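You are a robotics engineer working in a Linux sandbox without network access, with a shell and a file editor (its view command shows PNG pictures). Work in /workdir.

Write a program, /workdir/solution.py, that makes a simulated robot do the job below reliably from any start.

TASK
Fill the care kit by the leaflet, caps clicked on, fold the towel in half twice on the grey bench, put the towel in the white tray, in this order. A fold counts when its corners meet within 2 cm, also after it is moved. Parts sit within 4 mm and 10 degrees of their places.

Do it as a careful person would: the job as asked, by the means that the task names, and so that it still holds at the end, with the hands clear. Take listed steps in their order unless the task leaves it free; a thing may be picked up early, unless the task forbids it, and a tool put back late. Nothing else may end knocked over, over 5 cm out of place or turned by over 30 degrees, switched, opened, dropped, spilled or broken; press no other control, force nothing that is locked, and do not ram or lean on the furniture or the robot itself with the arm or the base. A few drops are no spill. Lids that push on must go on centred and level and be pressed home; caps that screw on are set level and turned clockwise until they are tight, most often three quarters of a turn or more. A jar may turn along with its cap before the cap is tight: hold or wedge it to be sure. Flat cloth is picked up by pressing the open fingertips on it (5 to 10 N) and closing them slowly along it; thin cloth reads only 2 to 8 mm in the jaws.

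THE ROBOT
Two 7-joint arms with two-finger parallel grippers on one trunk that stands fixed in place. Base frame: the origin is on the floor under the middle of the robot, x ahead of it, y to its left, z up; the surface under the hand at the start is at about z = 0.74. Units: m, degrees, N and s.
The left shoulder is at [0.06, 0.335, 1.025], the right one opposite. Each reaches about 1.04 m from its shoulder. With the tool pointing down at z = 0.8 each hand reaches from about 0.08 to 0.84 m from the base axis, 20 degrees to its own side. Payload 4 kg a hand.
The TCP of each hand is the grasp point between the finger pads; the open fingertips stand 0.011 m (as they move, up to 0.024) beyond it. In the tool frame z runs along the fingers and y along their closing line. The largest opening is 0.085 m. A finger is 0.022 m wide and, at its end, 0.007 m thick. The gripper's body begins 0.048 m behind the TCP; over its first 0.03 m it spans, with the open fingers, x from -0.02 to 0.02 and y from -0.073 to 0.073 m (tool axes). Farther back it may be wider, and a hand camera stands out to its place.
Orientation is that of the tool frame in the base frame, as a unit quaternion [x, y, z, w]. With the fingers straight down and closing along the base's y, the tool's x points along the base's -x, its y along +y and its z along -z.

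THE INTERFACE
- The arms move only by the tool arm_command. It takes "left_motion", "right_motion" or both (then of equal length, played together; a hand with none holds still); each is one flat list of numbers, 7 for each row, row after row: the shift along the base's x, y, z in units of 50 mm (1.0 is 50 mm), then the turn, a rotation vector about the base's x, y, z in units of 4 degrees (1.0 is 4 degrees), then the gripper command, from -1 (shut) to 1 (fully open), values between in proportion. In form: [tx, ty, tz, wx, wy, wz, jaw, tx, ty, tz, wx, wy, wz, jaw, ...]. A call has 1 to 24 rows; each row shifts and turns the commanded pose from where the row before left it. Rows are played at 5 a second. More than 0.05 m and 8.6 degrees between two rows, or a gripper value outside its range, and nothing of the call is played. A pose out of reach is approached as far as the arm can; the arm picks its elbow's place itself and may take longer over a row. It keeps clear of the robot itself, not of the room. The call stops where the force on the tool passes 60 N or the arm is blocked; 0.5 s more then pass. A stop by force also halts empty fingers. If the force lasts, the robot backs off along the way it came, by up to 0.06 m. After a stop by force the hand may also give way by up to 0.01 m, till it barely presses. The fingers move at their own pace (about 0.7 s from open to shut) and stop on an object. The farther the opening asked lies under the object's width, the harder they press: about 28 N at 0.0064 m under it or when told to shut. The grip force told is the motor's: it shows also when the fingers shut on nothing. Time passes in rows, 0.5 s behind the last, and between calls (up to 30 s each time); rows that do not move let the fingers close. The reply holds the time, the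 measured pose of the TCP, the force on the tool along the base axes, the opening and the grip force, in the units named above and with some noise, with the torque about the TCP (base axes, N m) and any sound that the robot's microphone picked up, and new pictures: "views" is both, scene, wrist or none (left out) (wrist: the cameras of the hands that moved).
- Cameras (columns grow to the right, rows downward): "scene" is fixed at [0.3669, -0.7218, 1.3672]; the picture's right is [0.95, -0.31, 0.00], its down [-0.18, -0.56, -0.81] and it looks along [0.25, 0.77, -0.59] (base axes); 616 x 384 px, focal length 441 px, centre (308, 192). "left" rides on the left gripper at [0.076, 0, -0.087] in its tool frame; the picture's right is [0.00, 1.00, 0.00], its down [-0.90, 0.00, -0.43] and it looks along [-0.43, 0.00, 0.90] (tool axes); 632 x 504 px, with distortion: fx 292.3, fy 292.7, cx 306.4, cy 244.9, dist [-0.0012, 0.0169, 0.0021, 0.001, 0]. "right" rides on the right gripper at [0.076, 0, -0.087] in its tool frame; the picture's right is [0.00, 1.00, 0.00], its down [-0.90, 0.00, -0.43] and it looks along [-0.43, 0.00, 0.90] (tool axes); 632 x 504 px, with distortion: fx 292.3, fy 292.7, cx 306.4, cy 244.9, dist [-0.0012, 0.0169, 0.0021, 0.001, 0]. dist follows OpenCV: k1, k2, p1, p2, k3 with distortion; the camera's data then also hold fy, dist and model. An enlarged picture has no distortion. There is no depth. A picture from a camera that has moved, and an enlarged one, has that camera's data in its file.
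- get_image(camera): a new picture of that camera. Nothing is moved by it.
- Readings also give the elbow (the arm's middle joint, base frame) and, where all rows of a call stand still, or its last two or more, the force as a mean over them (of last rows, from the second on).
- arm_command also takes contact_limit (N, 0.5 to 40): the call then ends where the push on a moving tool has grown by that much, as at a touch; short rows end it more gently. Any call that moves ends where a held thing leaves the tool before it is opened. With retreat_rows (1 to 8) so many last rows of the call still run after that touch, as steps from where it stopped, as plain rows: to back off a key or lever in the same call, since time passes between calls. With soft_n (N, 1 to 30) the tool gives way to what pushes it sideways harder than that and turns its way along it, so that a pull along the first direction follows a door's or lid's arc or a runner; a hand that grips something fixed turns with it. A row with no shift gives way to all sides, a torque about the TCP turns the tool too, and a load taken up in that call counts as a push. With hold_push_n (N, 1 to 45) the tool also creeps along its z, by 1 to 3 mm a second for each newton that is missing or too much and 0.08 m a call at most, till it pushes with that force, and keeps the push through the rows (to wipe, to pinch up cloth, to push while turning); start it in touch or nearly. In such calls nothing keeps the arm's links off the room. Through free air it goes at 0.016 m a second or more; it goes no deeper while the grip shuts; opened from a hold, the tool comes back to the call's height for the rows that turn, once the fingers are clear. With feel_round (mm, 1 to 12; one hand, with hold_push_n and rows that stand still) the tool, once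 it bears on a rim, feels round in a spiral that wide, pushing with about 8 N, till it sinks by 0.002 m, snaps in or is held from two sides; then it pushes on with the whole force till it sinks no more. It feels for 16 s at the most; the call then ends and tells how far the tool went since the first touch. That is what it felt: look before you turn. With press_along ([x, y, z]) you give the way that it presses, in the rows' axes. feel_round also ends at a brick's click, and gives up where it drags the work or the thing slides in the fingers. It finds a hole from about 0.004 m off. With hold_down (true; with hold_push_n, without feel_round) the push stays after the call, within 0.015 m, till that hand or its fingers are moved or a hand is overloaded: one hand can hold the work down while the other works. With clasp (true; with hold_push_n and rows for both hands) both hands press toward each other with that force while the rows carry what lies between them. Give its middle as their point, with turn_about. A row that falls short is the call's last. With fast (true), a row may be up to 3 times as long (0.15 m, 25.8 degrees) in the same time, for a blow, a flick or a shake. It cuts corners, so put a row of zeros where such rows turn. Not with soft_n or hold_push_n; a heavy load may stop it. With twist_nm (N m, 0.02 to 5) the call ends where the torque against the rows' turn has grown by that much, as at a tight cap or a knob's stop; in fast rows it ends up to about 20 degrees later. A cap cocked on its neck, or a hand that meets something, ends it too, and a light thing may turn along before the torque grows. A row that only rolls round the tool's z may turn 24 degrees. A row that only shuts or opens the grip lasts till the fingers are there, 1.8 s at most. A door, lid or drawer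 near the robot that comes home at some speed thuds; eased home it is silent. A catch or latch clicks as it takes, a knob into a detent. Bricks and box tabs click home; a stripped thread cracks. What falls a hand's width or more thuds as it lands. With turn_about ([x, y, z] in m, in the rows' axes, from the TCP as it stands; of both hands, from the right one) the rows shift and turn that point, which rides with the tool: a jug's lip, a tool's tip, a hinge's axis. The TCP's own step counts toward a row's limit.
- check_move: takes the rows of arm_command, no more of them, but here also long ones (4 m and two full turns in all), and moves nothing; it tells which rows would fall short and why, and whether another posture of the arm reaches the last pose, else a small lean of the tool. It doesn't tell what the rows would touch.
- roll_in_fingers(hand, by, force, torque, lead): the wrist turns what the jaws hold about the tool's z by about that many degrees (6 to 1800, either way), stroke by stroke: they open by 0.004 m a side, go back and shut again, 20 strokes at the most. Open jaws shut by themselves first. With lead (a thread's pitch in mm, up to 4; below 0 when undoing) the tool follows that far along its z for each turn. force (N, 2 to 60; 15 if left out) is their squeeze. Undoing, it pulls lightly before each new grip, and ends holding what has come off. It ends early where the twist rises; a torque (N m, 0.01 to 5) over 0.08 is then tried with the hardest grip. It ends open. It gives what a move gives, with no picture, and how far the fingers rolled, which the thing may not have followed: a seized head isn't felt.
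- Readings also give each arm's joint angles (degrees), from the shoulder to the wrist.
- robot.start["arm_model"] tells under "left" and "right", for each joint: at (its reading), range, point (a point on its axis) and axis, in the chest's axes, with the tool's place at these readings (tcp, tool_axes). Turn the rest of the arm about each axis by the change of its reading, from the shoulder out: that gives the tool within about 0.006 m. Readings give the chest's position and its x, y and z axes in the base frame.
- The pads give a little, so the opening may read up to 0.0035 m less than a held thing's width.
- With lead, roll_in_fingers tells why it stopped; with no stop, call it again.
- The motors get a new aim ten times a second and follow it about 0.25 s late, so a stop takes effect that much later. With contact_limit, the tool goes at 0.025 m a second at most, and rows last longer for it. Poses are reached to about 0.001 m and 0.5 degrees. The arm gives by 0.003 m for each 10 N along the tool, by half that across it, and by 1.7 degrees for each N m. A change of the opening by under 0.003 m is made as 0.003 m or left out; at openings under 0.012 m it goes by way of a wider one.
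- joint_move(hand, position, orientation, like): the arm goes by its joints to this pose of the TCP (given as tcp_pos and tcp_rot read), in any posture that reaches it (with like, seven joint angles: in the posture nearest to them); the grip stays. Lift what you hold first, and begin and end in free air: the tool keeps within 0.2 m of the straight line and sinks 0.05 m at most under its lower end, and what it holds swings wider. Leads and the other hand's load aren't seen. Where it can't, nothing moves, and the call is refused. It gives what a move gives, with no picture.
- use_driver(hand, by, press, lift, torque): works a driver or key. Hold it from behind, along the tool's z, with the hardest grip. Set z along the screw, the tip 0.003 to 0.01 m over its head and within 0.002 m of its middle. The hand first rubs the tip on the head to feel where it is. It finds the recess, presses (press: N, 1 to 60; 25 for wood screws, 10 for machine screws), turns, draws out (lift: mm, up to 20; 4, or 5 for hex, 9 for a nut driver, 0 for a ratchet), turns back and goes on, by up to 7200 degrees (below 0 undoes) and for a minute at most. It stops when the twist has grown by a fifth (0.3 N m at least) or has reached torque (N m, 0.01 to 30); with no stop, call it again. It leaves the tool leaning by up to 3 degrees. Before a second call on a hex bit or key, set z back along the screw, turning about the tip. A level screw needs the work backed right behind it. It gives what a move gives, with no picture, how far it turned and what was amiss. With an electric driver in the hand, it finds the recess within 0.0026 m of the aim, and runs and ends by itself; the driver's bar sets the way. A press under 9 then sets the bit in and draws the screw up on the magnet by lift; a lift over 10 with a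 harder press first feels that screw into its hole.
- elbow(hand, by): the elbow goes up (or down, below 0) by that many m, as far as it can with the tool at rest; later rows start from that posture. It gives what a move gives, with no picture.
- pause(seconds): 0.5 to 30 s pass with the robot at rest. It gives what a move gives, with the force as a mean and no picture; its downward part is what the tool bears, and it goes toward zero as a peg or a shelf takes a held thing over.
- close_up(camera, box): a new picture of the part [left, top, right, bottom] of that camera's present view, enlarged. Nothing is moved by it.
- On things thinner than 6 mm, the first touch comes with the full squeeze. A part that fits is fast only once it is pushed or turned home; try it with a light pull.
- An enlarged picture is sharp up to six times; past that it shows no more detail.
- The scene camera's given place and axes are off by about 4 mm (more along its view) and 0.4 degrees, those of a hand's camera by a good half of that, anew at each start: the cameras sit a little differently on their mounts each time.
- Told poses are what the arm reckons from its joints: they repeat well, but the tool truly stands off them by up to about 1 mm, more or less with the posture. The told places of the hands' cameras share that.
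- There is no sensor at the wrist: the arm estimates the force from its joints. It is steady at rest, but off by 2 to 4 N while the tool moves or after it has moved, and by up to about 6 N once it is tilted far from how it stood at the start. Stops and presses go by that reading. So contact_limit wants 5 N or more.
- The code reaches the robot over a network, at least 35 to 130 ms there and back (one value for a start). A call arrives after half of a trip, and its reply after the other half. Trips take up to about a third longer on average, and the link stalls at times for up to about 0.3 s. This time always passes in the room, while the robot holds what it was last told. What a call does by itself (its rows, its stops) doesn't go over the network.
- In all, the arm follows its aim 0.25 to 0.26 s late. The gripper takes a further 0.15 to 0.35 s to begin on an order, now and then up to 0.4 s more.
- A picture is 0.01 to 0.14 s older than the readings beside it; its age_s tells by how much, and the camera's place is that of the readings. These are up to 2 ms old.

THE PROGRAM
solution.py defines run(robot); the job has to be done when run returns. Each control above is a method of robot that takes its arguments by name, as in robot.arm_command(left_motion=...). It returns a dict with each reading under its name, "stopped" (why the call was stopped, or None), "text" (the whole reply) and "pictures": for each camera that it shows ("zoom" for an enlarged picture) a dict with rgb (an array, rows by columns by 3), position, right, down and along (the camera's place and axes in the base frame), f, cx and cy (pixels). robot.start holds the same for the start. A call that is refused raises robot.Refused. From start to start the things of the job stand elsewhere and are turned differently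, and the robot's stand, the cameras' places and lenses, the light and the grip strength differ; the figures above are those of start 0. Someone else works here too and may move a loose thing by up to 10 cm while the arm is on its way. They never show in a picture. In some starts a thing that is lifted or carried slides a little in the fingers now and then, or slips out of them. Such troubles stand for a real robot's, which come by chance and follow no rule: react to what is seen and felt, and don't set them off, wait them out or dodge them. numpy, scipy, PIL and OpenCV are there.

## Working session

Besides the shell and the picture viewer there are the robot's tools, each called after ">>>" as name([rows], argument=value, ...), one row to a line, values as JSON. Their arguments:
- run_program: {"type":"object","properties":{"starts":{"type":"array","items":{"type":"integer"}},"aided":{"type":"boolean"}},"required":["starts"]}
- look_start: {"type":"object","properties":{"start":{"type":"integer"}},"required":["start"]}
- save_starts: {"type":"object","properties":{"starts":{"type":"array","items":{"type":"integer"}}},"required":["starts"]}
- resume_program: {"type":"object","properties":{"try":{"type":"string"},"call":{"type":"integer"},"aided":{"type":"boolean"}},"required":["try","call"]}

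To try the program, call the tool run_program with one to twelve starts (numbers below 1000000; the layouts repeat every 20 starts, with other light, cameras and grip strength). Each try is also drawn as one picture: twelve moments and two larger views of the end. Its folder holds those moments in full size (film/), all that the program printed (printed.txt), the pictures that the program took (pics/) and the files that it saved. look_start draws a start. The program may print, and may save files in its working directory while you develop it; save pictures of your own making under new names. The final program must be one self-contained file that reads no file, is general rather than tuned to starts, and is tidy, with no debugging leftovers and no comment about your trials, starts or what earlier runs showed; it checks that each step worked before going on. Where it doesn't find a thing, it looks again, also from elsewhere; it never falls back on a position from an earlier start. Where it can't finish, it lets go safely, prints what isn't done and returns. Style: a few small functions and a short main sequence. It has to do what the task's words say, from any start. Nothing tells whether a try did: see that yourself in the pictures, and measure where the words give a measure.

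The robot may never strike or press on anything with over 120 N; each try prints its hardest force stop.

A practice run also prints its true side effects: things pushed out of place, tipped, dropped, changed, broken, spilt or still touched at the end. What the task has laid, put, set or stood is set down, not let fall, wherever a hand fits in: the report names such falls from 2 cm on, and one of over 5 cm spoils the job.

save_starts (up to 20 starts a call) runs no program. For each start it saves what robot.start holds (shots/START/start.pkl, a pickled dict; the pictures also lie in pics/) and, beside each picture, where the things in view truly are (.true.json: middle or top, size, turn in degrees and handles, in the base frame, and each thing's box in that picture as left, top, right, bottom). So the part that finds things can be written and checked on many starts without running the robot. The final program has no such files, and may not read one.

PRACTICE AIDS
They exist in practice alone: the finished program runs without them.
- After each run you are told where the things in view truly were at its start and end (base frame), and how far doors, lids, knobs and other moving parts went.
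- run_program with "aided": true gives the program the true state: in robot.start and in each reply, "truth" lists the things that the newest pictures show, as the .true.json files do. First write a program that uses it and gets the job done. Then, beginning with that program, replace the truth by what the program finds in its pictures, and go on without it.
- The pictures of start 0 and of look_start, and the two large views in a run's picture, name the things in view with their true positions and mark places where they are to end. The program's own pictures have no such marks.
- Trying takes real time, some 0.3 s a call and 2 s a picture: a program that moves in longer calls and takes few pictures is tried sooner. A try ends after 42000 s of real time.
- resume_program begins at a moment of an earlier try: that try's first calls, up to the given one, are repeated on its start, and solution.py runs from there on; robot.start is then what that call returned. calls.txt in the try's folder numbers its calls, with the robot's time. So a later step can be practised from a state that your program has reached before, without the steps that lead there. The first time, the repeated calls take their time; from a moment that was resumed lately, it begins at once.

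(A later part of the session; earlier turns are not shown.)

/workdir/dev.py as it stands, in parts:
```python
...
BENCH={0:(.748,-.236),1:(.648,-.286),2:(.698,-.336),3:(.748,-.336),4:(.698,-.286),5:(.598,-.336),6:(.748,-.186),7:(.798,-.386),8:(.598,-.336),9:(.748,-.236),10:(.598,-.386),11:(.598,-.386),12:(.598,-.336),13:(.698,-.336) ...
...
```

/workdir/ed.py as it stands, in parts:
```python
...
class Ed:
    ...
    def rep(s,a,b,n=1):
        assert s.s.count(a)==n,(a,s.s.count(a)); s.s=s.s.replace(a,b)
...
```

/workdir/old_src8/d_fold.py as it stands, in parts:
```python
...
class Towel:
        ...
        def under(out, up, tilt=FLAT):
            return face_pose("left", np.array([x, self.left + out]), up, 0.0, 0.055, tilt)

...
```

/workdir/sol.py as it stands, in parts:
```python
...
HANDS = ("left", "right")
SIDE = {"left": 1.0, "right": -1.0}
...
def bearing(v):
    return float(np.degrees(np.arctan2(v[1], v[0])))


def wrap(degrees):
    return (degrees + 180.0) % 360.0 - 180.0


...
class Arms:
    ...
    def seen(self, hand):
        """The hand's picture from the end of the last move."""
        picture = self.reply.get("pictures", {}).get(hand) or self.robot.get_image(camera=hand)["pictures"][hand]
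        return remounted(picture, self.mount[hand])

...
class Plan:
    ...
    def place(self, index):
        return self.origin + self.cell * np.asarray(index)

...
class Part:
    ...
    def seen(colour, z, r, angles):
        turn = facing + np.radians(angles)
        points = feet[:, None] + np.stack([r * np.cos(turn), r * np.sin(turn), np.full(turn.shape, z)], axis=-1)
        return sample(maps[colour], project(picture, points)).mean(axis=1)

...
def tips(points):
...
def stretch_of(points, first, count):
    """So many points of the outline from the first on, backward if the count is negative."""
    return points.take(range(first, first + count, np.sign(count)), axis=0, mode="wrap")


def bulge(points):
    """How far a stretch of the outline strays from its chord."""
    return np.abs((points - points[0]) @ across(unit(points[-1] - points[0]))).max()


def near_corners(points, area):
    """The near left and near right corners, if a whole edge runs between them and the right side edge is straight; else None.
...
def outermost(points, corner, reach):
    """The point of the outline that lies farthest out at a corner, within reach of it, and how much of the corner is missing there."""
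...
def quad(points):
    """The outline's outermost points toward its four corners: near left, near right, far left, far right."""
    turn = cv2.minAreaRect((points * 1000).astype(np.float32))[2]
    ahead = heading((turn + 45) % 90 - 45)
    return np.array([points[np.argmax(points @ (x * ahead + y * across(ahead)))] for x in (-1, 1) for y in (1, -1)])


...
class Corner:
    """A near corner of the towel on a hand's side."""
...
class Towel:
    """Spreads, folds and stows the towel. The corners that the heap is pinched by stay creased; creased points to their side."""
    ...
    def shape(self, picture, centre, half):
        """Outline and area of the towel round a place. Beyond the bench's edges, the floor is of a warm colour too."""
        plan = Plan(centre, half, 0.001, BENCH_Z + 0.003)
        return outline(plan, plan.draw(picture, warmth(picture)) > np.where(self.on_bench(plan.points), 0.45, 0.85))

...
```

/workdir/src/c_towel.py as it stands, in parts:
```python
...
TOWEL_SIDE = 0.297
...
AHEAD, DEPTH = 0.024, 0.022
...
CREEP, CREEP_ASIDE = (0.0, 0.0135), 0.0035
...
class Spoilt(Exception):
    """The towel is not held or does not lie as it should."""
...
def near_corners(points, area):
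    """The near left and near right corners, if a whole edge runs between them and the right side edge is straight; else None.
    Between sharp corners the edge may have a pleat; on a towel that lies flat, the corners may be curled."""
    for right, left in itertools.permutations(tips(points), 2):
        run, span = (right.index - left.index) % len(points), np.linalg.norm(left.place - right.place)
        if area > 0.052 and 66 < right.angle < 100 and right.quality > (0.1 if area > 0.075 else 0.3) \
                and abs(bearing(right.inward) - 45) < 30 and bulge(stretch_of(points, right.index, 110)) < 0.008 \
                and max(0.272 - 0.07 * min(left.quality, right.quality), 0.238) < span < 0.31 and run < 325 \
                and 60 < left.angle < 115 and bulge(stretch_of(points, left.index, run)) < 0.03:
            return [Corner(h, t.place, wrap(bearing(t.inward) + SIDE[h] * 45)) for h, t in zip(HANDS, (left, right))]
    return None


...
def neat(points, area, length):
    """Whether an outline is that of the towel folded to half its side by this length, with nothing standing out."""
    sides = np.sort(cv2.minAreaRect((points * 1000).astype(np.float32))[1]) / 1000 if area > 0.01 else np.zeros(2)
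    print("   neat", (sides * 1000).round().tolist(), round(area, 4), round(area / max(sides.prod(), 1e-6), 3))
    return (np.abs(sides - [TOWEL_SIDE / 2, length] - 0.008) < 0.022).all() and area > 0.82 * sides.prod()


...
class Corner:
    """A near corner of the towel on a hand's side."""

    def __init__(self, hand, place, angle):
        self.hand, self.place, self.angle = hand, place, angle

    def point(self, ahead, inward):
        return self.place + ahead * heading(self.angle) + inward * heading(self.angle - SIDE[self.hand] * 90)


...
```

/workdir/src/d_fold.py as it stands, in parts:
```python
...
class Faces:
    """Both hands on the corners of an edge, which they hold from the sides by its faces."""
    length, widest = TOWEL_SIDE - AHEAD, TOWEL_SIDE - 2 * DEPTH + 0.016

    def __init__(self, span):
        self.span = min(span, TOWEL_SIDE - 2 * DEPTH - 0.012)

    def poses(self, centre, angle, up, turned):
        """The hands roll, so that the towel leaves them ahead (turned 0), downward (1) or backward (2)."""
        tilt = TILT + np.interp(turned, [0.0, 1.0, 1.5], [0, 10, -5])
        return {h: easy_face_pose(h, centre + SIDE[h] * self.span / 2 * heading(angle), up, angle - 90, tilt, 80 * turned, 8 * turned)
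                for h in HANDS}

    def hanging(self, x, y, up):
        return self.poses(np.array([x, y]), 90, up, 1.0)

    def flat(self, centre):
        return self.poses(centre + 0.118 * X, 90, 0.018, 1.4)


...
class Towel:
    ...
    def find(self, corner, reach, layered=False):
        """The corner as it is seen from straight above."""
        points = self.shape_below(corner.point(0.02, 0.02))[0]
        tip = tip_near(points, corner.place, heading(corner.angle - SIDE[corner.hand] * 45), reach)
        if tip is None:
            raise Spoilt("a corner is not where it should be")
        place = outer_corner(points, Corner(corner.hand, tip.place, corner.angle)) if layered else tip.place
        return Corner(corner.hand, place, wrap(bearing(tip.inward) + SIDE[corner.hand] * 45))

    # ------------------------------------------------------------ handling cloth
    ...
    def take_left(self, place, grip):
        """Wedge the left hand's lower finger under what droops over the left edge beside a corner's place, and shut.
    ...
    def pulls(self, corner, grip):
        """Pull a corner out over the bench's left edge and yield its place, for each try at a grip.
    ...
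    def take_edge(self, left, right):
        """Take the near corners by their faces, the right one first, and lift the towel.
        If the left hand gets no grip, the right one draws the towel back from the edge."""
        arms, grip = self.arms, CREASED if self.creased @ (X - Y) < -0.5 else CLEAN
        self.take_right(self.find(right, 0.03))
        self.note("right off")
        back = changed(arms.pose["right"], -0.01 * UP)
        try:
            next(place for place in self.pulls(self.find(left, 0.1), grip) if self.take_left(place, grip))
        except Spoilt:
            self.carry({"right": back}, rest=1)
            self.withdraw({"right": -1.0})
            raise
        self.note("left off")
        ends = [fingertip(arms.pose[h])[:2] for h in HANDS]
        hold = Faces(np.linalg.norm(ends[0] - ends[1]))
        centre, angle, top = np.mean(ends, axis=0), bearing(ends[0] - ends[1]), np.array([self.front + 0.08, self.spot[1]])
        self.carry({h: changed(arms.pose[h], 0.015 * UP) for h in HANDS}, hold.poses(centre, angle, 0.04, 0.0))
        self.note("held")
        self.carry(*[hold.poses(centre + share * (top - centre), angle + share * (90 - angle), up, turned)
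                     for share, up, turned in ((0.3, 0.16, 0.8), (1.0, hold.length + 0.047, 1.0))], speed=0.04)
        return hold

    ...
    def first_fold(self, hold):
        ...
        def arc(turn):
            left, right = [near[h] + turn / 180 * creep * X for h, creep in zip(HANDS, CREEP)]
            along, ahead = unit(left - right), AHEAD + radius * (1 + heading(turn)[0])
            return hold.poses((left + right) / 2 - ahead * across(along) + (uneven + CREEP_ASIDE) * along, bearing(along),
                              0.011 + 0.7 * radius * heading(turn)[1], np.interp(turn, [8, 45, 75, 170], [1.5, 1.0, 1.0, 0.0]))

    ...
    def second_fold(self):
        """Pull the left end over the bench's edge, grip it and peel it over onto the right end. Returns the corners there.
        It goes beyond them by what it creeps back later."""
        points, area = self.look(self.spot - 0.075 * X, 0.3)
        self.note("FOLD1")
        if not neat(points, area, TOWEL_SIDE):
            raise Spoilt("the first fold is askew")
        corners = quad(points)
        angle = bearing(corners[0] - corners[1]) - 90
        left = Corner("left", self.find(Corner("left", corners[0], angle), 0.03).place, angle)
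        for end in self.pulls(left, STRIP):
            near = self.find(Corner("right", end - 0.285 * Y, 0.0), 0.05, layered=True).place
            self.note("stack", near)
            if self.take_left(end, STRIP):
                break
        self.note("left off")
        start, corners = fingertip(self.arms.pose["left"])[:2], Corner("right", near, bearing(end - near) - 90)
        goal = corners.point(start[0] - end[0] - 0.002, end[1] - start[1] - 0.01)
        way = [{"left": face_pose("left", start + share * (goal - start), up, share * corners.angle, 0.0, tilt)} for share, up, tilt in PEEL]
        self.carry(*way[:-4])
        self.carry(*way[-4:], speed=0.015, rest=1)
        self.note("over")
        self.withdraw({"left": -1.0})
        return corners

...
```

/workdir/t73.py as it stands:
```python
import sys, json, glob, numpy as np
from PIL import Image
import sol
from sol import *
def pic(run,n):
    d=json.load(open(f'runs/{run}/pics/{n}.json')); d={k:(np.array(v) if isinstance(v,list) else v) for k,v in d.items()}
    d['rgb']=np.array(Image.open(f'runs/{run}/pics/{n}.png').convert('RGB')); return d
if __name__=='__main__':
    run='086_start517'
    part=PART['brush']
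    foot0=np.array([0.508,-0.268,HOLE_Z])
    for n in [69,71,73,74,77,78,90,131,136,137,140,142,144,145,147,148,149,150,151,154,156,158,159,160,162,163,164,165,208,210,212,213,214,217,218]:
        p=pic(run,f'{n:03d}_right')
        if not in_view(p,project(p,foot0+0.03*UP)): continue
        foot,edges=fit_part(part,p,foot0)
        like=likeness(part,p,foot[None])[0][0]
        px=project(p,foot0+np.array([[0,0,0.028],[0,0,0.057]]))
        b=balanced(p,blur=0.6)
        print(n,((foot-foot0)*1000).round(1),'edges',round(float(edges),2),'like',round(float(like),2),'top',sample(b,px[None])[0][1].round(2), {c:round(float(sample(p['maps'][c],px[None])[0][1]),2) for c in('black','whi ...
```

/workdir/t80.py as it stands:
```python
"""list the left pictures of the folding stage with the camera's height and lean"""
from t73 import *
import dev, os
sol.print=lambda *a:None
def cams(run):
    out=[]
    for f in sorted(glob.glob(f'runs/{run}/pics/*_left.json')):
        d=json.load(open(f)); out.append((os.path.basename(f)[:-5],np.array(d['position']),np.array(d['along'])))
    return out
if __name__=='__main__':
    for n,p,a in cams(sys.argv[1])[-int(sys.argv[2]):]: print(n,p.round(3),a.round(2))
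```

```bash
cd /workdir; grep -h "Beginning anew" runs/0[678]*/printed.txt runs/0[678]*/log.txt 2>/dev/null | sort | uniq -c; grep -l "fold is askew" runs/0[678]*/printed.txt runs/0[678]*/log.txt; cat > t85.py <<'EOF'
from t80 import *
for run,names in (('087_start535',['229','288','346']),):
    lay=int(run[-3:])%20
    T=Towel(None); T.front=dev.BENCH[lay][0]-0.396; T.left=dev.BENCH[lay][1]+0.6425
    for n,p,a in cams(run):
        if abs(p[2]-1.19)>0.01: continue
        P=pic(run,n); pts,area=T.shape(P,np.array([T.front+0.21,T.left-0.19]),0.35)
        print(n,round(area,4),bool(near_corners(pts,area)),[((t.place*1000).round().tolist(),round(t.angle),round(float(t.quality),2),round(bearing(t.inward)),round(bulge(stretch_of(pts,t.index,110))*1000,1)) for t in tips(pts) if t.place[0]<pts[:,0].mean()])
import pickle
for r in pickle.load(open('folds.pkl','rb')):
    pts=r['pts']; q=quad(pts); ang=bearing(q[0]-q[1])-90
    g=[outermost(pts,Corner(h,q[k],ang),0.04)[1]*1000 for k,h in enumerate(HANDS)]
    print(r['kind'],r['run'][-3:],np.round(g),end=' | ')
EOF
python3 t85.py
```

```text
      4 Beginning anew: provoked
      8 Beginning anew: the corners are not clean
     10 Beginning anew: the left hand did not get the towel's edge
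      1 Beginning anew: the right hand did not get all layers
     15 Beginning anew: the right hand did not get the corner
      3 Beginning anew: the towel's corner did not come along
150_left 0.0225 False [([386.0, -10.0], 90, 0.89, 60, np.float64(9.4)), ([445.0, -1.0], 167, 0.0, 107, np.float64(28.3)), ([474.0, 136.0], 94, 0.07, -85, np.float64(11.8)), ([449.0, 127.0], 108, 0.03, -59, np.float64(19.1)), ([370.0, 69.0], 98, 0.79, -33, np.float64(27.3))]
169_left 0.0575 False [([368.0, -12.0], 82, 0.51, 52, np.float64(4.3)), ([438.0, 226.0], 147, 0.0, -82, np.float64(1.0)), ([338.0, 183.0], 107, 0.43, -31, np.float64(2.3))]
187_left 0.0583 True [([346.0, -0.0], 81, 0.78, 45, np.float64(1.1)), ([353.0, 281.0], 66, 0.11, -66, np.float64(8.4))]
229_left 0.0873 False [([353.0, 6.0], 103, 0.38, 54, np.float64(3.9)), ([354.0, 304.0], 92, 0.98, -48, np.float64(2.6))]
247_left 0.08 True [([352.0, -67.0], 80, 0.77, 49, np.float64(1.3)), ([322.0, 231.0], 85, 0.79, -38, np.float64(2.5))]
288_left 0.0874 False [([347.0, 3.0], 101, 0.48, 52, np.float64(3.4)), ([341.0, 301.0], 88, 0.95, -45, np.float64(2.0))]
305_left 0.0798 True [([355.0, -72.0], 79, 0.72, 49, np.float64(1.7)), ([322.0, 224.0], 84, 0.7, -35, np.float64(2.8))]
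346_left 0.0869 False [([337.0, 34.0], 140, 0.0, 21, np.float64(21.4)), ([346.0, 5.0], 101, 0.47, 52, np.float64(2.7)), ([345.0, 303.0], 89, 0.98, -48, np.float64(1.7))]
363_left 0.0823 True [([354.0, -67.0], 80, 0.71, 54, np.float64(2.2)), ([326.0, 226.0], 100, 0.51, -30, np.float64(2.6))]
401_left 0.088 True [([337.0, -0.0], 83, 0.77, 42, np.float64(2.7)), ([343.0, 297.0], 91, 0.98, -44, np.float64(2.1))]
444_left 0.0464 False [([387.0, -44.0], 127, 0.0, 70, np.float64(4.6)), ([403.0, 269.0], 156, 0.0, -80, np.float64(23.8)), ([372.0, 251.0], 124, 0.01, -27, np.float64(2.3)), ([364.0, -24.0], 117, 0.06, 22, np.float64(15.5))]
1 382 [4. 5.] | 2 382 [-6.  5.] | 1 383 [4. 4.] | 2 383 [-7. 11.] | 1 384 [1. 4.] | 2 384 [-3. -1.] | 1 385 [5. 7.] | 2 385 [-3.  6.] | 1 386 [8. 0.] | 2 386 [-3.  9.] | 1 387 [ 7. -1.] | 2 387 [-4.  5.] | 1 388 [3. 7.] | 2 388 [-4.  8.] | 1 389 [3. 4.] | 2 389 [-5.  2.] | 1 390 [ 3. -0.] | 2 390 [-4. -1.] | 1 391 [3. 3.] | 2 391 [-4.  3.] | 1 392 [3. 2.] | 2 392 [-7.  3.] | 1 393 [5. 0.] | 2 393 [-6.  4.] | 1 515 [ 4. -1.] | 2 515 [-5.  1.] | 1 516 [5. 1.] | 2 516 [-6.  2.] | 1 518 [4. 4.] | 2 518 [-6.  2.] | 1 519 [4. 1.] | 2 519 [-7.  2.] | 1 520 [-2. -1.] | 2 520 [-3.  4.] | 1 521 [ 2. -1.] | 2 521 [-6.  1.] | 1 522 [ 1. -0.] | 2 522 [-6.  5.] | 1 523 [3. 1.] | 2 523 [-6.  4.] | 1 524 [2. 2.] | 2 524 [-5.  7.] | 1 525 [3. 3.] | 2 525 [-5.  5.] | 1 526 [3. 5.] | 2 526 [-7.  1.] | 1 527 [4. 4.] | 2 527 [-5.  1.] | 1 528 [2. 2.] | 2 528 [-5.  3.] | 1 529 [4. 1.] | 2 529 [-7.  3.] | 1 530 [3. 3.] | 2 530 [-4.  2.] | 1 531 [0. 1.] | 2 531 [-6.  3.] | 1 532 [3. 1.] | 2 532 [-1.  0.] | 1 533 [4. 1.] | 2 533 [-5.  2.] | 1 534 [3. 2.] | 2 534 [-6.  3.] | 1 535 [14.  4.] | 2 535 [10.  8.] | 1 536 [3. 1.] | 2 536 [-6.  3.] | 1 537 [0. 2.] | 2 537 [-3.  4.]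 | 
```

```bash
cd /workdir; grep -l "provoked" runs/0*/printed.txt runs/0*/log.txt; for f in $(grep -l "provoked" runs/0*/log.txt); do echo $f; grep -E "^(look|pressed|held|FOLD|END|Beginning|SPOILT|Not done)" $f | cut -c1-110; done
```

```text
runs/078_start344/log.txt
runs/078_start346/log.txt
runs/078_start350/log.txt
runs/078_start352/log.txt
runs/078_start344/log.txt
look area 0.0232 t24.8 real27 stop=None |l [0.444, 0.05, 1.093] F[1.6, 0.0, -1.1] w85.2 |r [0.481, -0.33, 1.01
pressed    t33.6 real46 stop=None |l [0.548, 0.131, 0.765] F[1.2, 0.5, 4.0] w44.4 |r [0.605, 0.024, 0.765] F[-
look area 0.0687 t66.2 real254 stop=None |l [0.446, 0.17, 1.091] F[0.7, 0.0, -0.1] w85.2 |r [0.48, -0.252, 1.0
Beginning anew: provoked
look area 0.0662 t116.3 real475 stop=None |l [0.508, 0.107, 1.092] F[1.0, 0.6, -2.5] w85.2 |r [0.48, -0.251, 1
pressed    t125.3 real487 stop=None |l [0.361, 0.282, 0.764] F[1.7, 0.4, 12.5] w44.8 |r [0.368, 0.139, 0.764] 
look area 0.0790 t154.0 real628 stop=None |l [0.508, 0.107, 1.092] F[-0.4, 0.2, -0.4] w83.2 |r [0.48, -0.25, 1
held       t211.5 real882 stop=None |l [0.38, 0.37, 0.798] F[3.6, -0.1, -2.6] w2.0 |r [0.373, 0.095, 0.796] F[
look area 0.0852 t245.0 real1008 stop=None |l [0.509, 0.11, 1.093] F[-0.5, 0.0, 0.1] w85.2 |r [0.48, -0.25, 1.
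held       t302.6 real1303 stop=None |l [0.39, 0.381, 0.798] F[2.9, -3.0, -2.4] w1.6 |r [0.378, 0.106, 0.796] 
look area 0.0854 t335.6 real1436 stop=None |l [0.508, 0.11, 1.092] F[0.8, 0.3, 0.4] w85.2 |r [0.48, -0.25, 1.0
held       t392.9 real1729 stop=None |l [0.392, 0.372, 0.796] F[3.1, -1.0, -1.5] w1.6 |r [0.384, 0.095, 0.796]
FOLD1      t432.2 real1921 stop=None |l [0.374, 0.191, 1.093] F[1.3, -0.6, -1.3] w85.2 |r [0.48, -0.55, 1.02] 
FOLD2      t490.5 real2092 stop=None |l [0.464, 0.114, 0.952] F[0.6, -1.4, -1.9] w85.2 |r [0.48, -0.55, 1.02] 
Not done: put the towel in the tray (dev stop).
runs/078_start346/log.txt
look area 0.0226 t21.1 real22 stop=None |l [0.47, 0.269, 1.092] F[0.4, 0.7, -0.3] w85.2 |r [0.48, -0.249, 1.01
pressed    t31.0 real41 stop=None |l [0.572, 0.293, 0.765] F[-2.1, -0.9, 10.9] w44.4 |r [0.617, 0.175, 0.765] 
look area 0.0689 t60.4 real221 stop=None |l [0.531, 0.209, 1.093] F[0.5, 0.6, -0.4] w85.2 |r [0.479, -0.25, 1.
held       t116.6 real502 stop=None |l [0.428, 0.482, 0.799] F[-0.5, -1.4, 1.0] w1.5 |r [0.422, 0.207, 0.797] 
look area 0.0849 t140.6 real630 stop=None |l [0.531, 0.211, 1.092] F[-0.2, 0.6, 0.6] w85.2 |r [0.482, -0.253, 
Beginning anew: provoked
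look area 0.0754 t194.1 real847 stop=None |l [0.531, 0.21, 1.09] F[0.2, 1.6, -0.2] w85.2 |r [0.48, -0.25, 1.02
pressed    t201.1 real860 stop=None |l [0.658, 0.371, 0.763] F[-2.3, -0.2, 8.9] w44.7 |r [0.604, 0.195, 0.764]
look area 0.0841 t227.6 real1006 stop=None |l [0.531, 0.209, 1.092] F[-0.6, 0.8, -0.5] w82.8 |r [0.48, -0.25, 
held       t282.4 real1248 stop=None |l [0.425, 0.472, 0.798] F[0.0, 0.1, 2.1] w1.5 |r [0.422, 0.196, 0.797] F
look area 0.0859 t315.4 real1362 stop=None |l [0.532, 0.209, 1.093] F[-0.8, 0.6, -0.5] w85.2 |r [0.48, -0.249,
pressed    t323.3 real1375 stop=None |l [0.447, 0.159, 0.763] F[-0.6, 1.1, 7.4] w44.4 |r [0.633, 0.158, 0.764]
look area 0.0736 t352.1 real1535 stop=None |l [0.471, 0.27, 1.092] F[-0.8, -0.4, 0.2] w83.1 |r [0.48, -0.251, 
held       t409.2 real1847 stop=None |l [0.433, 0.482, 0.797] F[-0.1, -0.7, -0.5] w1.5 |r [0.43, 0.206, 0.796]
look area 0.0844 t434.5 real1982 stop=None |l [0.586, 0.148, 1.092] F[-0.4, 0.4, 1.1] w85.2 |r [0.481, -0.251,
pressed    t442.2 real1993 stop=None |l [0.688, 0.332, 0.763] F[-2.8, 0.5, 7.4] w44.4 |r [0.5, 0.336, 0.766] F
look area 0.0668 t470.6 real2136 stop=None |l [0.532, 0.208, 1.091] F[0.0, -0.6, 0.2] w83.7 |r [0.48, -0.251, 
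pressed    t479.9 real2148 stop=None |l [0.627, 0.335, 0.762] F[-1.1, -1.2, 7.9] w44.7 |r [0.645, 0.152, 0.765
look area 0.0702 t507.0 real2313 stop=None |l [0.532, 0.208, 1.092] F[0.7, 0.2, -0.2] w84.3 |r [0.48, -0.251, 
Not done: fold the towel twice, put the towel in the tray (dev time limit).
runs/078_start350/log.txt
look area 0.0215 t24.9 real28 stop=None |l [0.344, -0.05, 1.093] F[0.7, -0.5, 0.5] w85.3 |r [0.48, -0.43, 1.02
pressed    t32.8 real46 stop=None |l [0.44, 0.033, 0.765] F[-1.0, -0.2, 6.2] w45.2 |r [0.505, -0.062, 0.765] F
look area 0.0661 t64.4 real256 stop=None |l [0.37, 0.07, 1.091] F[-1.7, -0.4, 0.1] w83.7 |r [0.479, -0.312, 1.
Beginning anew: provoked
look area 0.0662 t115.2 real501 stop=None |l [0.43, 0.007, 1.092] F[-0.9, -0.2, -1.9] w85.3 |r [0.48, -0.313, 
pressed    t123.0 real515 stop=None |l [0.325, 0.202, 0.764] F[0.3, 0.4, 12.7] w45.2 |r [0.332, 0.038, 0.764] 
look area 0.0796 t149.6 real661 stop=None |l [0.43, 0.009, 1.092] F[1.0, -0.2, 1.9] w85.3 |r [0.479, -0.311, 1
Beginning anew: the left hand did not get the towel's edge
look area 0.0435 t285.8 real1372 stop=None |l [0.37, 0.068, 1.095] F[-0.2, 0.5, 0.6] w85.3 |r [0.48, -0.31, 1.
pressed    t293.9 real1383 stop=None |l [0.342, 0.157, 0.765] F[-1.0, -1.9, 3.2] w43.9 |r [0.336, 0.023, 0.765
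look area 0.0576 t321.1 real1597 stop=None |l [0.431, 0.008, 1.092] F[-0.7, -0.7, 1.1] w82.7 |r [0.48, -0.312,
pressed    t329.2 real1608 stop=None |l [0.377, 0.146, 0.762] F[-0.4, 1.4, 7.6] w44.7 |r [0.413, -0.029, 0.762
SPOILT stopped in row 4 (left hand): the held thing left the tool; the commanded pose is now the measured one
look area 0.0576 t340.2 real1644 stop=None |l [0.432, 0.008, 1.091] F[0.4, -0.4, 0.6] w82.7 |r [0.479, -0.311,
pressed    t348.3 real1657 stop=None |l [0.382, 0.149, 0.762] F[-1.3, -0.1, 8.4] w44.7 |r [0.413, -0.025, 0.76
look area 0.0792 t376.5 real1821 stop=None |l [0.432, 0.008, 1.091] F[-0.7, 0.7, 0.2] w85.3 |r [0.481, -0.312,
held       t434.6 real2119 stop=None |l [0.34, 0.271, 0.797] F[0.5, -0.5, -1.4] w2.1 |r [0.335, -0.006, 0.797]
look area 0.0848 t467.9 real2243 stop=None |l [0.431, 0.008, 1.093] F[-1.8, 0.3, 1.8] w84.8 |r [0.48, -0.31, 1
held       t525.9 real2566 stop=None |l [0.341, 0.281, 0.798] F[-0.2, -0.9, -1.0] w2.1 |r [0.334, 0.007, 0.796
look area 0.0789 t559.2 real2693 stop=None |l [0.432, 0.01, 1.091] F[0.4, 1.6, 1.9] w85.3 |r [0.48, -0.31, 1.0
Not done: fold the towel twice, put the towel in the tray (dev time limit).
runs/078_start352/log.txt
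look area 0.0218 t28.3 real28 stop=None |l [0.371, 0.118, 1.092] F[-0.4, 0.2, 1.4] w85.3 |r [0.48, -0.26, 1.02
pressed    t36.4 real47 stop=None |l [0.541, 0.154, 0.764] F[0.7, -0.1, 6.1] w44.5 |r [0.545, 0.039, 0.765] F[
look area 0.0702 t67.6 real254 stop=None |l [0.434, 0.059, 1.091] F[-0.5, -0.2, -1.1] w83.6 |r [0.481, -0.261,
held       t125.7 real566 stop=None |l [0.34, 0.332, 0.799] F[0.1, -1.2, -0.9] w2.0 |r [0.334, 0.054, 0.796] F
look area 0.0826 t159.9 real732 stop=None |l [0.433, 0.059, 1.092] F[-0.8, 0.9, 0.8] w85.3 |r [0.48, -0.261, 1
Beginning anew: provoked
look area 0.0760 t212.6 real937 stop=None |l [0.434, 0.059, 1.092] F[-0.6, 2.4, 0.0] w84.7 |r [0.48, -0.261, 1
pressed    t220.7 real949 stop=None |l [0.566, 0.228, 0.763] F[-1.5, 0.2, 8.4] w44.5 |r [0.52, 0.048, 0.764] F
look area 0.0828 t247.0 real1088 stop=None |l [0.432, 0.058, 1.091] F[-1.4, 1.5, 0.6] w85.3 |r [0.478, -0.262,
held       t301.8 real1348 stop=None |l [0.331, 0.321, 0.797] F[-0.6, -1.3, 0.1] w2.0 |r [0.333, 0.046, 0.796]
look area 0.0844 t338.5 real1489 stop=None |l [0.432, 0.058, 1.093] F[-0.9, 0.8, 0.9] w84.7 |r [0.48, -0.261, 
held       t395.7 real1818 stop=None |l [0.338, 0.33, 0.798] F[-1.0, -0.5, -1.0] w1.7 |r [0.333, 0.056, 0.796]
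look area 0.0836 t435.9 real1998 stop=None |l [0.433, 0.058, 1.093] F[-1.0, -0.3, -0.3] w85.3 |r [0.48, -0.26,
held       t492.3 real2245 stop=None |l [0.335, 0.32, 0.797] F[2.7, 0.1, 1.2] w2.0 |r [0.334, 0.046, 0.797] F[
FOLD1      t533.7 real2436 stop=None |l [0.297, 0.14, 1.093] F[-0.3, 2.1, -0.2] w85.3 |r [0.481, -0.55, 1.02] 
FOLD2      t583.3 real2596 stop=None |l [0.391, 0.068, 0.951] F[-0.6, 0.2, 2.1] w84.7 |r [0.481, -0.55, 1.02] 
Not done: put the towel in the tray (dev stop).
```

```bash
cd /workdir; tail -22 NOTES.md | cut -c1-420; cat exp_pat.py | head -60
```

```text
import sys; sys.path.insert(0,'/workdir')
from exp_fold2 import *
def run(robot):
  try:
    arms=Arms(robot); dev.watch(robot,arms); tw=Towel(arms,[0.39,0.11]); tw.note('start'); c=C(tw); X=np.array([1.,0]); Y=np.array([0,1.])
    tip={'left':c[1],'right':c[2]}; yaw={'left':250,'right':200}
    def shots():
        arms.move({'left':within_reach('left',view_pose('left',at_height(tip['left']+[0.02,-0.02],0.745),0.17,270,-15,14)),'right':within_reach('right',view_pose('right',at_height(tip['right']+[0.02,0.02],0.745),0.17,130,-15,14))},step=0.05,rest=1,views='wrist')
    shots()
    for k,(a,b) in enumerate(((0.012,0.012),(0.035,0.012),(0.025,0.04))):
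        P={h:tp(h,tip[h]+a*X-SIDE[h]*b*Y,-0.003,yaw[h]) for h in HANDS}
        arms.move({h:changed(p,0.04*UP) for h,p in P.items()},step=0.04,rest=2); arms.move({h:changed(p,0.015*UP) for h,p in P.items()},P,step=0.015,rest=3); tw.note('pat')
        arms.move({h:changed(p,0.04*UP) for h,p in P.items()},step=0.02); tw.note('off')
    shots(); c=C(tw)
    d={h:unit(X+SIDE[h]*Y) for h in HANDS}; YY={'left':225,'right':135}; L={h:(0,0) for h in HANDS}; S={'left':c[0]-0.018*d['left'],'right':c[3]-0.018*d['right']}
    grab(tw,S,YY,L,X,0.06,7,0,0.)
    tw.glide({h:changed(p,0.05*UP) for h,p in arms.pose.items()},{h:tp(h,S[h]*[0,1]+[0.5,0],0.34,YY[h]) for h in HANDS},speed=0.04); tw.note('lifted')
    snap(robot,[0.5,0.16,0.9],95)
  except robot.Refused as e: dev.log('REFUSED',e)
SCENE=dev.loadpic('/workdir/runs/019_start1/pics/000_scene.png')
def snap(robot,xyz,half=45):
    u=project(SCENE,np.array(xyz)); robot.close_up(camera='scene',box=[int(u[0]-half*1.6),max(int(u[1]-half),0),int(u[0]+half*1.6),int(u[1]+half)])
```

```bash
cd /workdir; cat > t86.py <<'EOF'
"""true corner heights and spreads at FOLD2 and END"""
import glob,pickle,sys,itertools,numpy as np
for d in [d for r in sys.argv[1:] for d in sorted(glob.glob(f'runs/{r}_start*'))]:
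    fs=sorted(glob.glob(d+'/snap_*.pkl')); k=[i for i,f in enumerate(fs) if 'FOLD2' in f]; e=[f for f in fs if 'END' in f]
    if not k or not e or k[-1]+1>=len(fs): continue
    out=[]
    for f in (fs[k[-1]],fs[k[-1]+1],e[-1]):
        c=pickle.load(open(f,'rb'))['corners']*1000
        out.append('%s 3D %4.1f 2D %4.1f dz %4.1f'%(f.split('_')[-1][:5],max(np.linalg.norm(a-b) for a,b in itertools.combinations(c,2)),max(np.linalg.norm((a-b)[:2]) for a,b in itertools.combinations(c,2)),np.ptp(c[:,2])))
    print(d[5:8],d[-3:],' | '.join(out))
EOF
python3 t86.py 082 083 084 085
```

```text
082 343 FOLD2 3D 43.8 2D 43.6 dz  6.0 | find. 3D 45.4 2D 43.8 dz 24.0 | END.p 3D 49.6 2D 49.5 dz  5.0
082 383 FOLD2 3D 34.7 2D 34.7 dz  3.0 | smoot 3D 35.4 2D 35.4 dz  2.0 | END.p 3D 38.1 2D 38.0 dz  3.0
082 385 FOLD2 3D  7.6 2D  7.3 dz  7.0 | find. 3D 11.4 2D  8.2 dz  8.0 | END.p 3D 15.6 2D 14.8 dz  5.0
082 386 FOLD2 3D 14.0 2D 10.8 dz 11.0 | smoot 3D 12.1 2D  9.8 dz  9.0 | END.p 3D 16.2 2D 15.0 dz 10.0
082 389 FOLD2 3D 28.1 2D 27.8 dz 19.0 | smoot 3D 27.5 2D 27.2 dz 18.0 | END.p 3D 24.7 2D 24.2 dz 19.0
082 392 FOLD2 3D 14.5 2D 11.4 dz 11.0 | find. 3D 20.5 2D 14.1 dz 17.0 | END.p 3D 22.2 2D 22.0 dz  8.0
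082 393 FOLD2 3D 20.4 2D 17.2 dz 11.0 | smoot 3D 20.0 2D 18.4 dz 10.0 | END.p 3D 11.5 2D 10.8 dz  9.0
082 394 FOLD2 3D 17.3 2D 14.8 dz  9.0 | find. 3D 21.7 2D 12.2 dz 18.0 | END.p 3D 14.3 2D 10.8 dz 11.0
082 395 FOLD2 3D 14.5 2D 10.6 dz 10.0 | smoot 3D 14.7 2D 10.8 dz 10.0 | END.p 3D 12.6 2D  6.3 dz 11.0
082 396 FOLD2 3D 17.7 2D 15.8 dz 14.0 | find. 3D 25.5 2D 15.8 dz 20.0 | END.p 3D 11.0 2D  7.6 dz  9.0
082 397 FOLD2 3D 17.4 2D 13.5 dz 12.0 | find. 3D 17.1 2D 12.2 dz 13.0 | END.p 3D 21.0 2D 18.4 dz 11.0
083 409 FOLD2 3D 18.0 2D 11.7 dz 17.0 | find. 3D 22.6 2D 13.0 dz 22.0 | END.p 3D 18.7 2D 18.0 dz  6.0
083 411 FOLD2 3D 10.7 2D  8.6 dz  7.0 | find. 3D 12.2 2D 10.0 dz  9.0 | END.p 3D  8.6 2D  8.6 dz  6.0
083 412 FOLD2 3D 14.4 2D 14.3 dz  7.0 | find. 3D 15.0 2D 14.1 dz 11.0 | END.p 3D 21.7 2D 20.8 dz  7.0
083 413 FOLD2 3D 16.4 2D  8.6 dz 14.0 | find. 3D 21.5 2D 15.0 dz 16.0 | END.p 3D 13.2 2D 12.2 dz  9.0
083 415 FOLD2 3D 15.7 2D  9.9 dz 15.0 | find. 3D 21.2 2D 17.5 dz 15.0 | END.p 3D 11.4 2D  9.1 dz 10.0
083 417 FOLD2 3D 15.1 2D 13.4 dz  9.0 | find. 3D 23.3 2D 19.9 dz 12.0 | END.p 3D 13.5 2D 10.8 dz 10.0
083 419 FOLD2 3D 11.4 2D  8.1 dz  8.0 | find. 3D 11.7 2D  9.0 dz 10.0 | END.p 3D  8.7 2D  8.5 dz  6.0
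083 423 FOLD2 3D 15.4 2D 14.9 dz  5.0 | find. 3D 22.5 2D 11.7 dz 21.0 | END.p 3D 18.4 2D 18.4 dz  7.0
084 403 FOLD2 3D 78.4 2D 78.4 dz  3.0 | find. 3D 79.3 2D 79.2 dz 10.0 | END.p 3D 88.5 2D 88.5 dz  4.0
084 420 FOLD2 3D 16.0 2D 13.9 dz 10.0 | find. 3D 16.8 2D 10.0 dz 14.0 | END.p 3D 14.4 2D 10.3 dz 13.0
084 423 FOLD2 3D 13.1 2D 10.4 dz 11.0 | find. 3D 15.9 2D 11.7 dz 12.0 | END.p 3D 14.5 2D 13.6 dz  6.0
084 429 FOLD2 3D  9.2 2D  6.4 dz  8.0 | find. 3D 14.3 2D 10.2 dz 10.0 | END.p 3D 14.1 2D 11.7 dz  8.0
084 432 FOLD2 3D 14.2 2D  5.7 dz 13.0 | find. 3D 11.0 2D  7.1 dz  9.0 | END.p 3D 13.7 2D 12.8 dz  8.0
084 433 FOLD2 3D 15.3 2D 12.6 dz 12.0 | find. 3D 15.7 2D  9.9 dz 14.0 | END.p 3D 15.8 2D 15.7 dz 11.0
084 437 FOLD2 3D 12.8 2D  8.1 dz 11.0 | find. 3D 15.8 2D 13.0 dz 10.0 | END.p 3D 11.4 2D  7.0 dz  9.0
084 443 FOLD2 3D 32.5 2D 32.4 dz  4.0 | find. 3D 30.8 2D 25.0 dz 22.0 | END.p 3D 29.2 2D 29.0 dz  6.0
084 483 FOLD2 3D 19.7 2D 19.0 dz 17.0 | find. 3D 24.4 2D 14.3 dz 20.0 | END.p 3D 28.0 2D 20.6 dz 19.0
084 503 FOLD2 3D 63.7 2D 63.7 dz  2.0 | find. 3D 61.1 2D 59.5 dz 20.0 | END.p 3D 60.9 2D 60.9 dz  2.0
085 403 FOLD2 3D 17.6 2D 16.6 dz 16.0 | find. 3D 21.0 2D 12.2 dz 19.0 | END.p 3D 14.2 2D 10.0 dz 12.0
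085 421 FOLD2 3D 16.7 2D 13.4 dz 11.0 | find. 3D 19.4 2D 11.0 dz 16.0 | END.p 3D 12.6 2D  9.9 dz 11.0
085 422 FOLD2 3D 21.7 2D 18.0 dz 13.0 | find. 3D 22.7 2D 15.0 dz 17.0 | END.p 3D 18.8 2D 18.8 dz 11.0
085 430 FOLD2 3D 10.2 2D 10.0 dz  5.0 | find. 3D  8.2 2D  5.7 dz  6.0 | END.p 3D 10.2 2D  8.9 dz  6.0
085 431 FOLD2 3D 12.8 2D  8.1 dz 10.0 | find. 3D 14.0 2D  9.8 dz 12.0 | END.p 3D  9.9 2D  9.2 dz  8.0
085 434 FOLD2 3D 24.9 2D 24.8 dz  8.0 | find. 3D 25.0 2D 24.7 dz 20.0 | END.p 3D 25.6 2D 24.8 dz  6.0
085 436 FOLD2 3D 15.4 2D  9.4 dz 15.0 | find. 3D 13.7 2D  9.4 dz 11.0 | END.p 3D 10.5 2D  8.6 dz 10.0
085 463 FOLD2 3D 31.4 2D 31.2 dz  7.0 | find. 3D 35.1 2D 32.2 dz 25.0 | END.p 3D 40.4 2D 40.4 dz  7.0
085 503 FOLD2 3D 35.5 2D 35.5 dz  3.0 | find. 3D 36.4 2D 32.2 dz 26.0 | END.p 3D 42.5 2D 42.4 dz  3.0
```

```bash
cd /workdir; cat > t87.py <<'EOF'
from t80 import *
import cv2
exec(open('t72.py').read().split('for s,c in')[0]); M={}
exec(open('ends.py').read())
for d in sorted(glob.glob('runs/087_start*')):
    run=d[5:]; s=int(run[-3:]); lay=s%20
    T=Towel(None); T.front=dev.BENCH[lay][0]-0.396; T.left=dev.BENCH[lay][1]+0.6425
    n=sorted(glob.glob(d+'/pics/*_right.json'))[-1].split('/')[-1][:-5]
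    P=pic(run,n); pts,area=T.shape(P,P['position'][:2],0.14)
    sides=np.sort(cv2.minAreaRect((pts*1000).astype(np.float32))[1])
    print(s,n,P['position'].round(3),sides.round(),round(area*1e6/sides.prod(),3),'mid-cam',((pts.mean(0)-P['position'][:2])*1000).round())
EOF
python3 t87.py; grep -n "POCKET" src/*.py | head; grep -n "def locate_tray" -A22 src/b_kit.py
```

```text
526 385_right [ 0.58  -0.279  1.038] [160. 166.] 0.873 mid-cam [-40.   8.]
527 297_right [ 0.654 -0.432  1.039] [161. 164.] 0.888 mid-cam [ 46. -16.]
528 312_right [ 0.363 -0.487  1.037] [156. 156.] 0.901 mid-cam [-40.   2.]
529 322_right [ 0.529 -0.152  1.039] [154. 160.] 0.906 mid-cam [ 1. 44.]
530 302_right [ 0.386 -0.559  1.038] [160. 164.] 0.895 mid-cam [-7. 38.]
531 341_right [ 0.404 -0.319  1.036] [151. 156.] 0.917 mid-cam [ 43. -11.]
532 317_right [ 0.392 -0.348  1.039] [150. 155.] 0.901 mid-cam [-46.   4.]
533 327_right [ 0.479 -0.397  1.038] [149. 163.] 0.892 mid-cam [-50.   5.]
534 318_right [ 0.485 -0.234  1.038] [165. 165.] 0.877 mid-cam [42.  1.]
535 538_right [ 0.477 -0.288  1.04 ] [158. 222.] 0.742 mid-cam [ 42. -20.]
536 331_right [ 0.527 -0.263  1.038] [156. 162.] 0.906 mid-cam [-24.  44.]
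537 379_right [ 0.594 -0.394  1.039] [152. 160.] 0.892 mid-cam [-24.  29.]
src/b_kit.py:11:POCKET = np.array([0.0, (FOAM_EDGE - INSIDE[1]) / 2])
src/b_kit.py:589:        for xy in from_frame(self.tray, POCKET + Plan((0, 0), 0.06, 0.02, 0.0).points[..., :2].reshape(-1, 2)):
src/d_fold.py:591:        centre = from_frame(tray, POCKET)
src/d_fold.py:616:        arms, centre = self.arms, from_frame(tray, POCKET)
src/d_fold.py:622:        if not neat(points, area, TOWEL_SIDE / 2) or np.abs(to_frame(tray, points) - POCKET).max() > 0.112:
417:    def locate_tray(self):
418-        """Where the tray stands now. The hand comes back to where it waits."""
419-        waiting = self.arms.pose[self.hand]
420-        view = view_pose(at_height(self.tray, RIM_Z), 0.36, easy_yaw(self.hand, self.tray), -4, 16)
421-        if not self.follow_tray(self.look(view, step=0.05)):
422-            self.survey_tray()
423-            self.rise(waiting[2])
424-        self.go(waiting, step=0.05)
425-        return self.tray
426-
427-    def posts(self, *without):
428-        """The parts as upright posts: x, y, top and radius."""
429-        posts = []
430-        for name, (foot, axis) in dict(self.fallen, **{name: (foot, UP) for name, foot in self.feet().items()}).items():
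431-            for z in np.arange(PART[name].height, 0.0, -0.005) if name not in without else ():
432-                radius = PART[name].radius(z - 0.005)
433-                posts.append((*foot + z * axis + radius * np.linalg.norm(axis[:2]) * UP, radius))
434-        return np.reshape(posts, (-1, 4))
435-
436-    def obstacles(self, *without):
437-        """The parts, the tray's walls and the foam's edge as posts."""
438-        wall = [(x, y) for x in np.linspace(-1, 1, 41) for y in (-1, 1, FOAM_EDGE / INSIDE[1])]
439-        wall += [(x, y) for x in (-1, 1) for y in np.linspace(-1, 1, 61)]
```

```bash
cd /workdir; cp -r src src_087; python3 - <<'EOF'
from ed import Ed
with Ed('src/c_towel.py') as e:
    e.rep('''        if area > 0.052 and 66 < right.angle < 100 and right.quality > (0.1 if area > 0.075 else 0.3) \\
''','''        if area > 0.052 and 66 < right.angle < widest and right.quality > least \\
''')
    e.rep('''    for right, left in itertools.permutations(tips(points), 2):
        run, span = (right.index''','''    widest, least = (110, 0.1) if area > 0.075 else (100, 0.3)
    for right, left in itertools.permutations(tips(points), 2):
        run, span = (right.index''')
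    e.rep("- 0.008) < 0.022).all()","- 0.008) < 0.019).all()")
    e.rep('''    """A near corner of the towel on a hand's side."""

    def __init__(self, hand, place, angle):
        self.hand, self.place, self.angle = hand, place, angle
''','''    """A near corner of the towel on a hand's side, and how much of it is turned under."""

    def __init__(self, hand, place, angle):
        self.hand, self.place, self.angle, self.missing = hand, place, angle, 0.0
''')
with Ed('src/d_fold.py') as e:
    e.rep('''        return Corner(corner.hand, place, wrap(bearing(tip.inward) + SIDE[corner.hand] * 45))
''','''        seen = Corner(corner.hand, place, wrap(bearing(tip.inward) + SIDE[corner.hand] * 45))
        seen.missing = outermost(points, seen, 0.05)[1]
        return seen
''')
    e.rep('''            next(place for place in self.pulls(self.find(left, 0.1), grip) if self.take_left(place, grip))
''','''            left = self.find(left, 0.1)
            next(place for place in self.pulls(left, grip) if self.take_left(place, grip))
''')
    e.rep('''        hold = Faces(np.linalg.norm(ends[0] - ends[1]))
''','''        hold = Faces(np.linalg.norm(ends[0] - ends[1]), left.missing)
''')
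    e.rep('''    def __init__(self, span):
        self.span = min(span, TOWEL_SIDE - 2 * DEPTH - 0.012)
''','''    def __init__(self, span, missing):
        self.span = min(span, TOWEL_SIDE - 2 * DEPTH - 0.012)
        self.creep = (CREEP[0] - np.clip(missing - 0.004, 0.0, 0.005), CREEP[1])
''')
    e.rep('''    """Both hands on the corners of an edge, which they hold from the sides by its faces."""''',
          '''    """Both hands on the corners of an edge, which they hold from the sides by its faces. Of the left one, so much is turned under."""''')
    e.rep("zip(HANDS, CREEP)]","zip(HANDS, hold.creep)]")
    e.rep('''        if not neat(points, area, TOWEL_SIDE):
            raise Spoilt("the first fold is askew")
        corners = quad(points)
        angle = bearing(corners[0] - corners[1]) - 90
        left = Corner(''','''        if not neat(points, area, TOWEL_SIDE):
            raise Spoilt("the first fold is askew")
        corners = quad(points)
        angle = bearing(corners[0] - corners[1]) - 90
        if max(outermost(points, Corner(h, place, angle), 0.04)[1] for h, place in zip(HANDS, corners)) > 0.0125:
            raise Spoilt("the first fold's corners do not meet")
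        left = Corner(''')
    e.rep("POCKET).max() > 0.112","POCKET).max() > 0.124")
EOF
./build.sh; python3 t85.py | cut -c1-60 | head -11; cat > t88.py <<'EOF'
"""fold-1 corner gaps against the true corner distances in the aided runs"""
from t80 import *
import pickle
R=[]
for d in [d for r in sys.argv[1:] for d in sorted(glob.glob(f'runs/{r}_start*'))]:
    lay=int(d[-3:])%20
    T=Towel(None); T.front=dev.BENCH[lay][0]-0.396; T.left=dev.BENCH[lay][1]+0.6425
    for f in sorted(glob.glob(d+'/snap_*FOLD1.pkl')):
        s=pickle.load(open(f,'rb')); c=s['corners']
        pts,area=T.shape(s['wide']['left'],c[:,:2].mean(0),0.35)
        q=quad(pts); ang=bearing(q[0]-q[1])-90
        g=[outermost(pts,Corner(h,q[k],ang),0.04)[1]*1000 for k,h in enumerate(HANDS)]
        o=c[np.argsort(-c[:,1])]
        R.append((max(g),*g,np.linalg.norm(o[0]-o[1])*1000,np.linalg.norm(o[2]-o[3])*1000,neat(pts,area,TOWEL_SIDE),int(d[5:8]),int(d[-3:])))
for r in sorted(R)[-10:]: print(np.round(r).astype(int))
print('not neat',[r[-2:] for r in R if not r[5]],len(R))
for d in [d for r in sys.argv[1:] for d in sorted(glob.glob(f'runs/{r}_start*'))]:
    lay=int(d[-3:])%20
    T=Towel(None); T.front=dev.BENCH[lay][0]-0.396; T.left=dev.BENCH[lay][1]+0.6425
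    for tag,h in (('FOLD2','left'),('END','right')):
      for f in sorted(glob.glob(d+f'/snap_*{tag}.pkl')):
        s=pickle.load(open(f,'rb'))
        if h not in s['wide']: continue
        P=s['wide'][h]; pts,area=T.shape(P,P['position'][:2],0.17)
        if pts is None or not neat(pts,area,TOWEL_SIDE/2): print(d,tag,'not neat',None if pts is None else np.sort(cv2.minAreaRect((pts*1000).astype(np.float32))[1]).round())
EOF
python3 t88.py 077 078 080 082 083 084 085
```

```text
150_left 0.0225 False [([386.0, -10.0], 90, 0.89, 60, np.flo
169_left 0.0575 False [([368.0, -12.0], 82, 0.51, 52, np.flo
187_left 0.0583 True [([346.0, -0.0], 81, 0.78, 45, np.float
229_left 0.0873 True [([353.0, 6.0], 103, 0.38, 54, np.float
247_left 0.08 True [([352.0, -67.0], 80, 0.77, 49, np.float6
288_left 0.0874 True [([347.0, 3.0], 101, 0.48, 52, np.float
305_left 0.0798 True [([355.0, -72.0], 79, 0.72, 49, np.floa
346_left 0.0869 True [([337.0, 34.0], 140, 0.0, 21, np.float
363_left 0.0823 True [([354.0, -67.0], 80, 0.71, 54, np.floa
401_left 0.088 True [([337.0, -0.0], 83, 0.77, 42, np.float6
444_left 0.0464 False [([387.0, -44.0], 127, 0.0, 70, np.floTraceback (most recent call last):
  File "/workdir/t88.py", line 10, in <module>
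    pts,area=T.shape(s['wide']['left'],c[:,:2].mean(0),0.35)
                     ~~~~~~~~~^^^^^^^^
KeyError: 'left'
```

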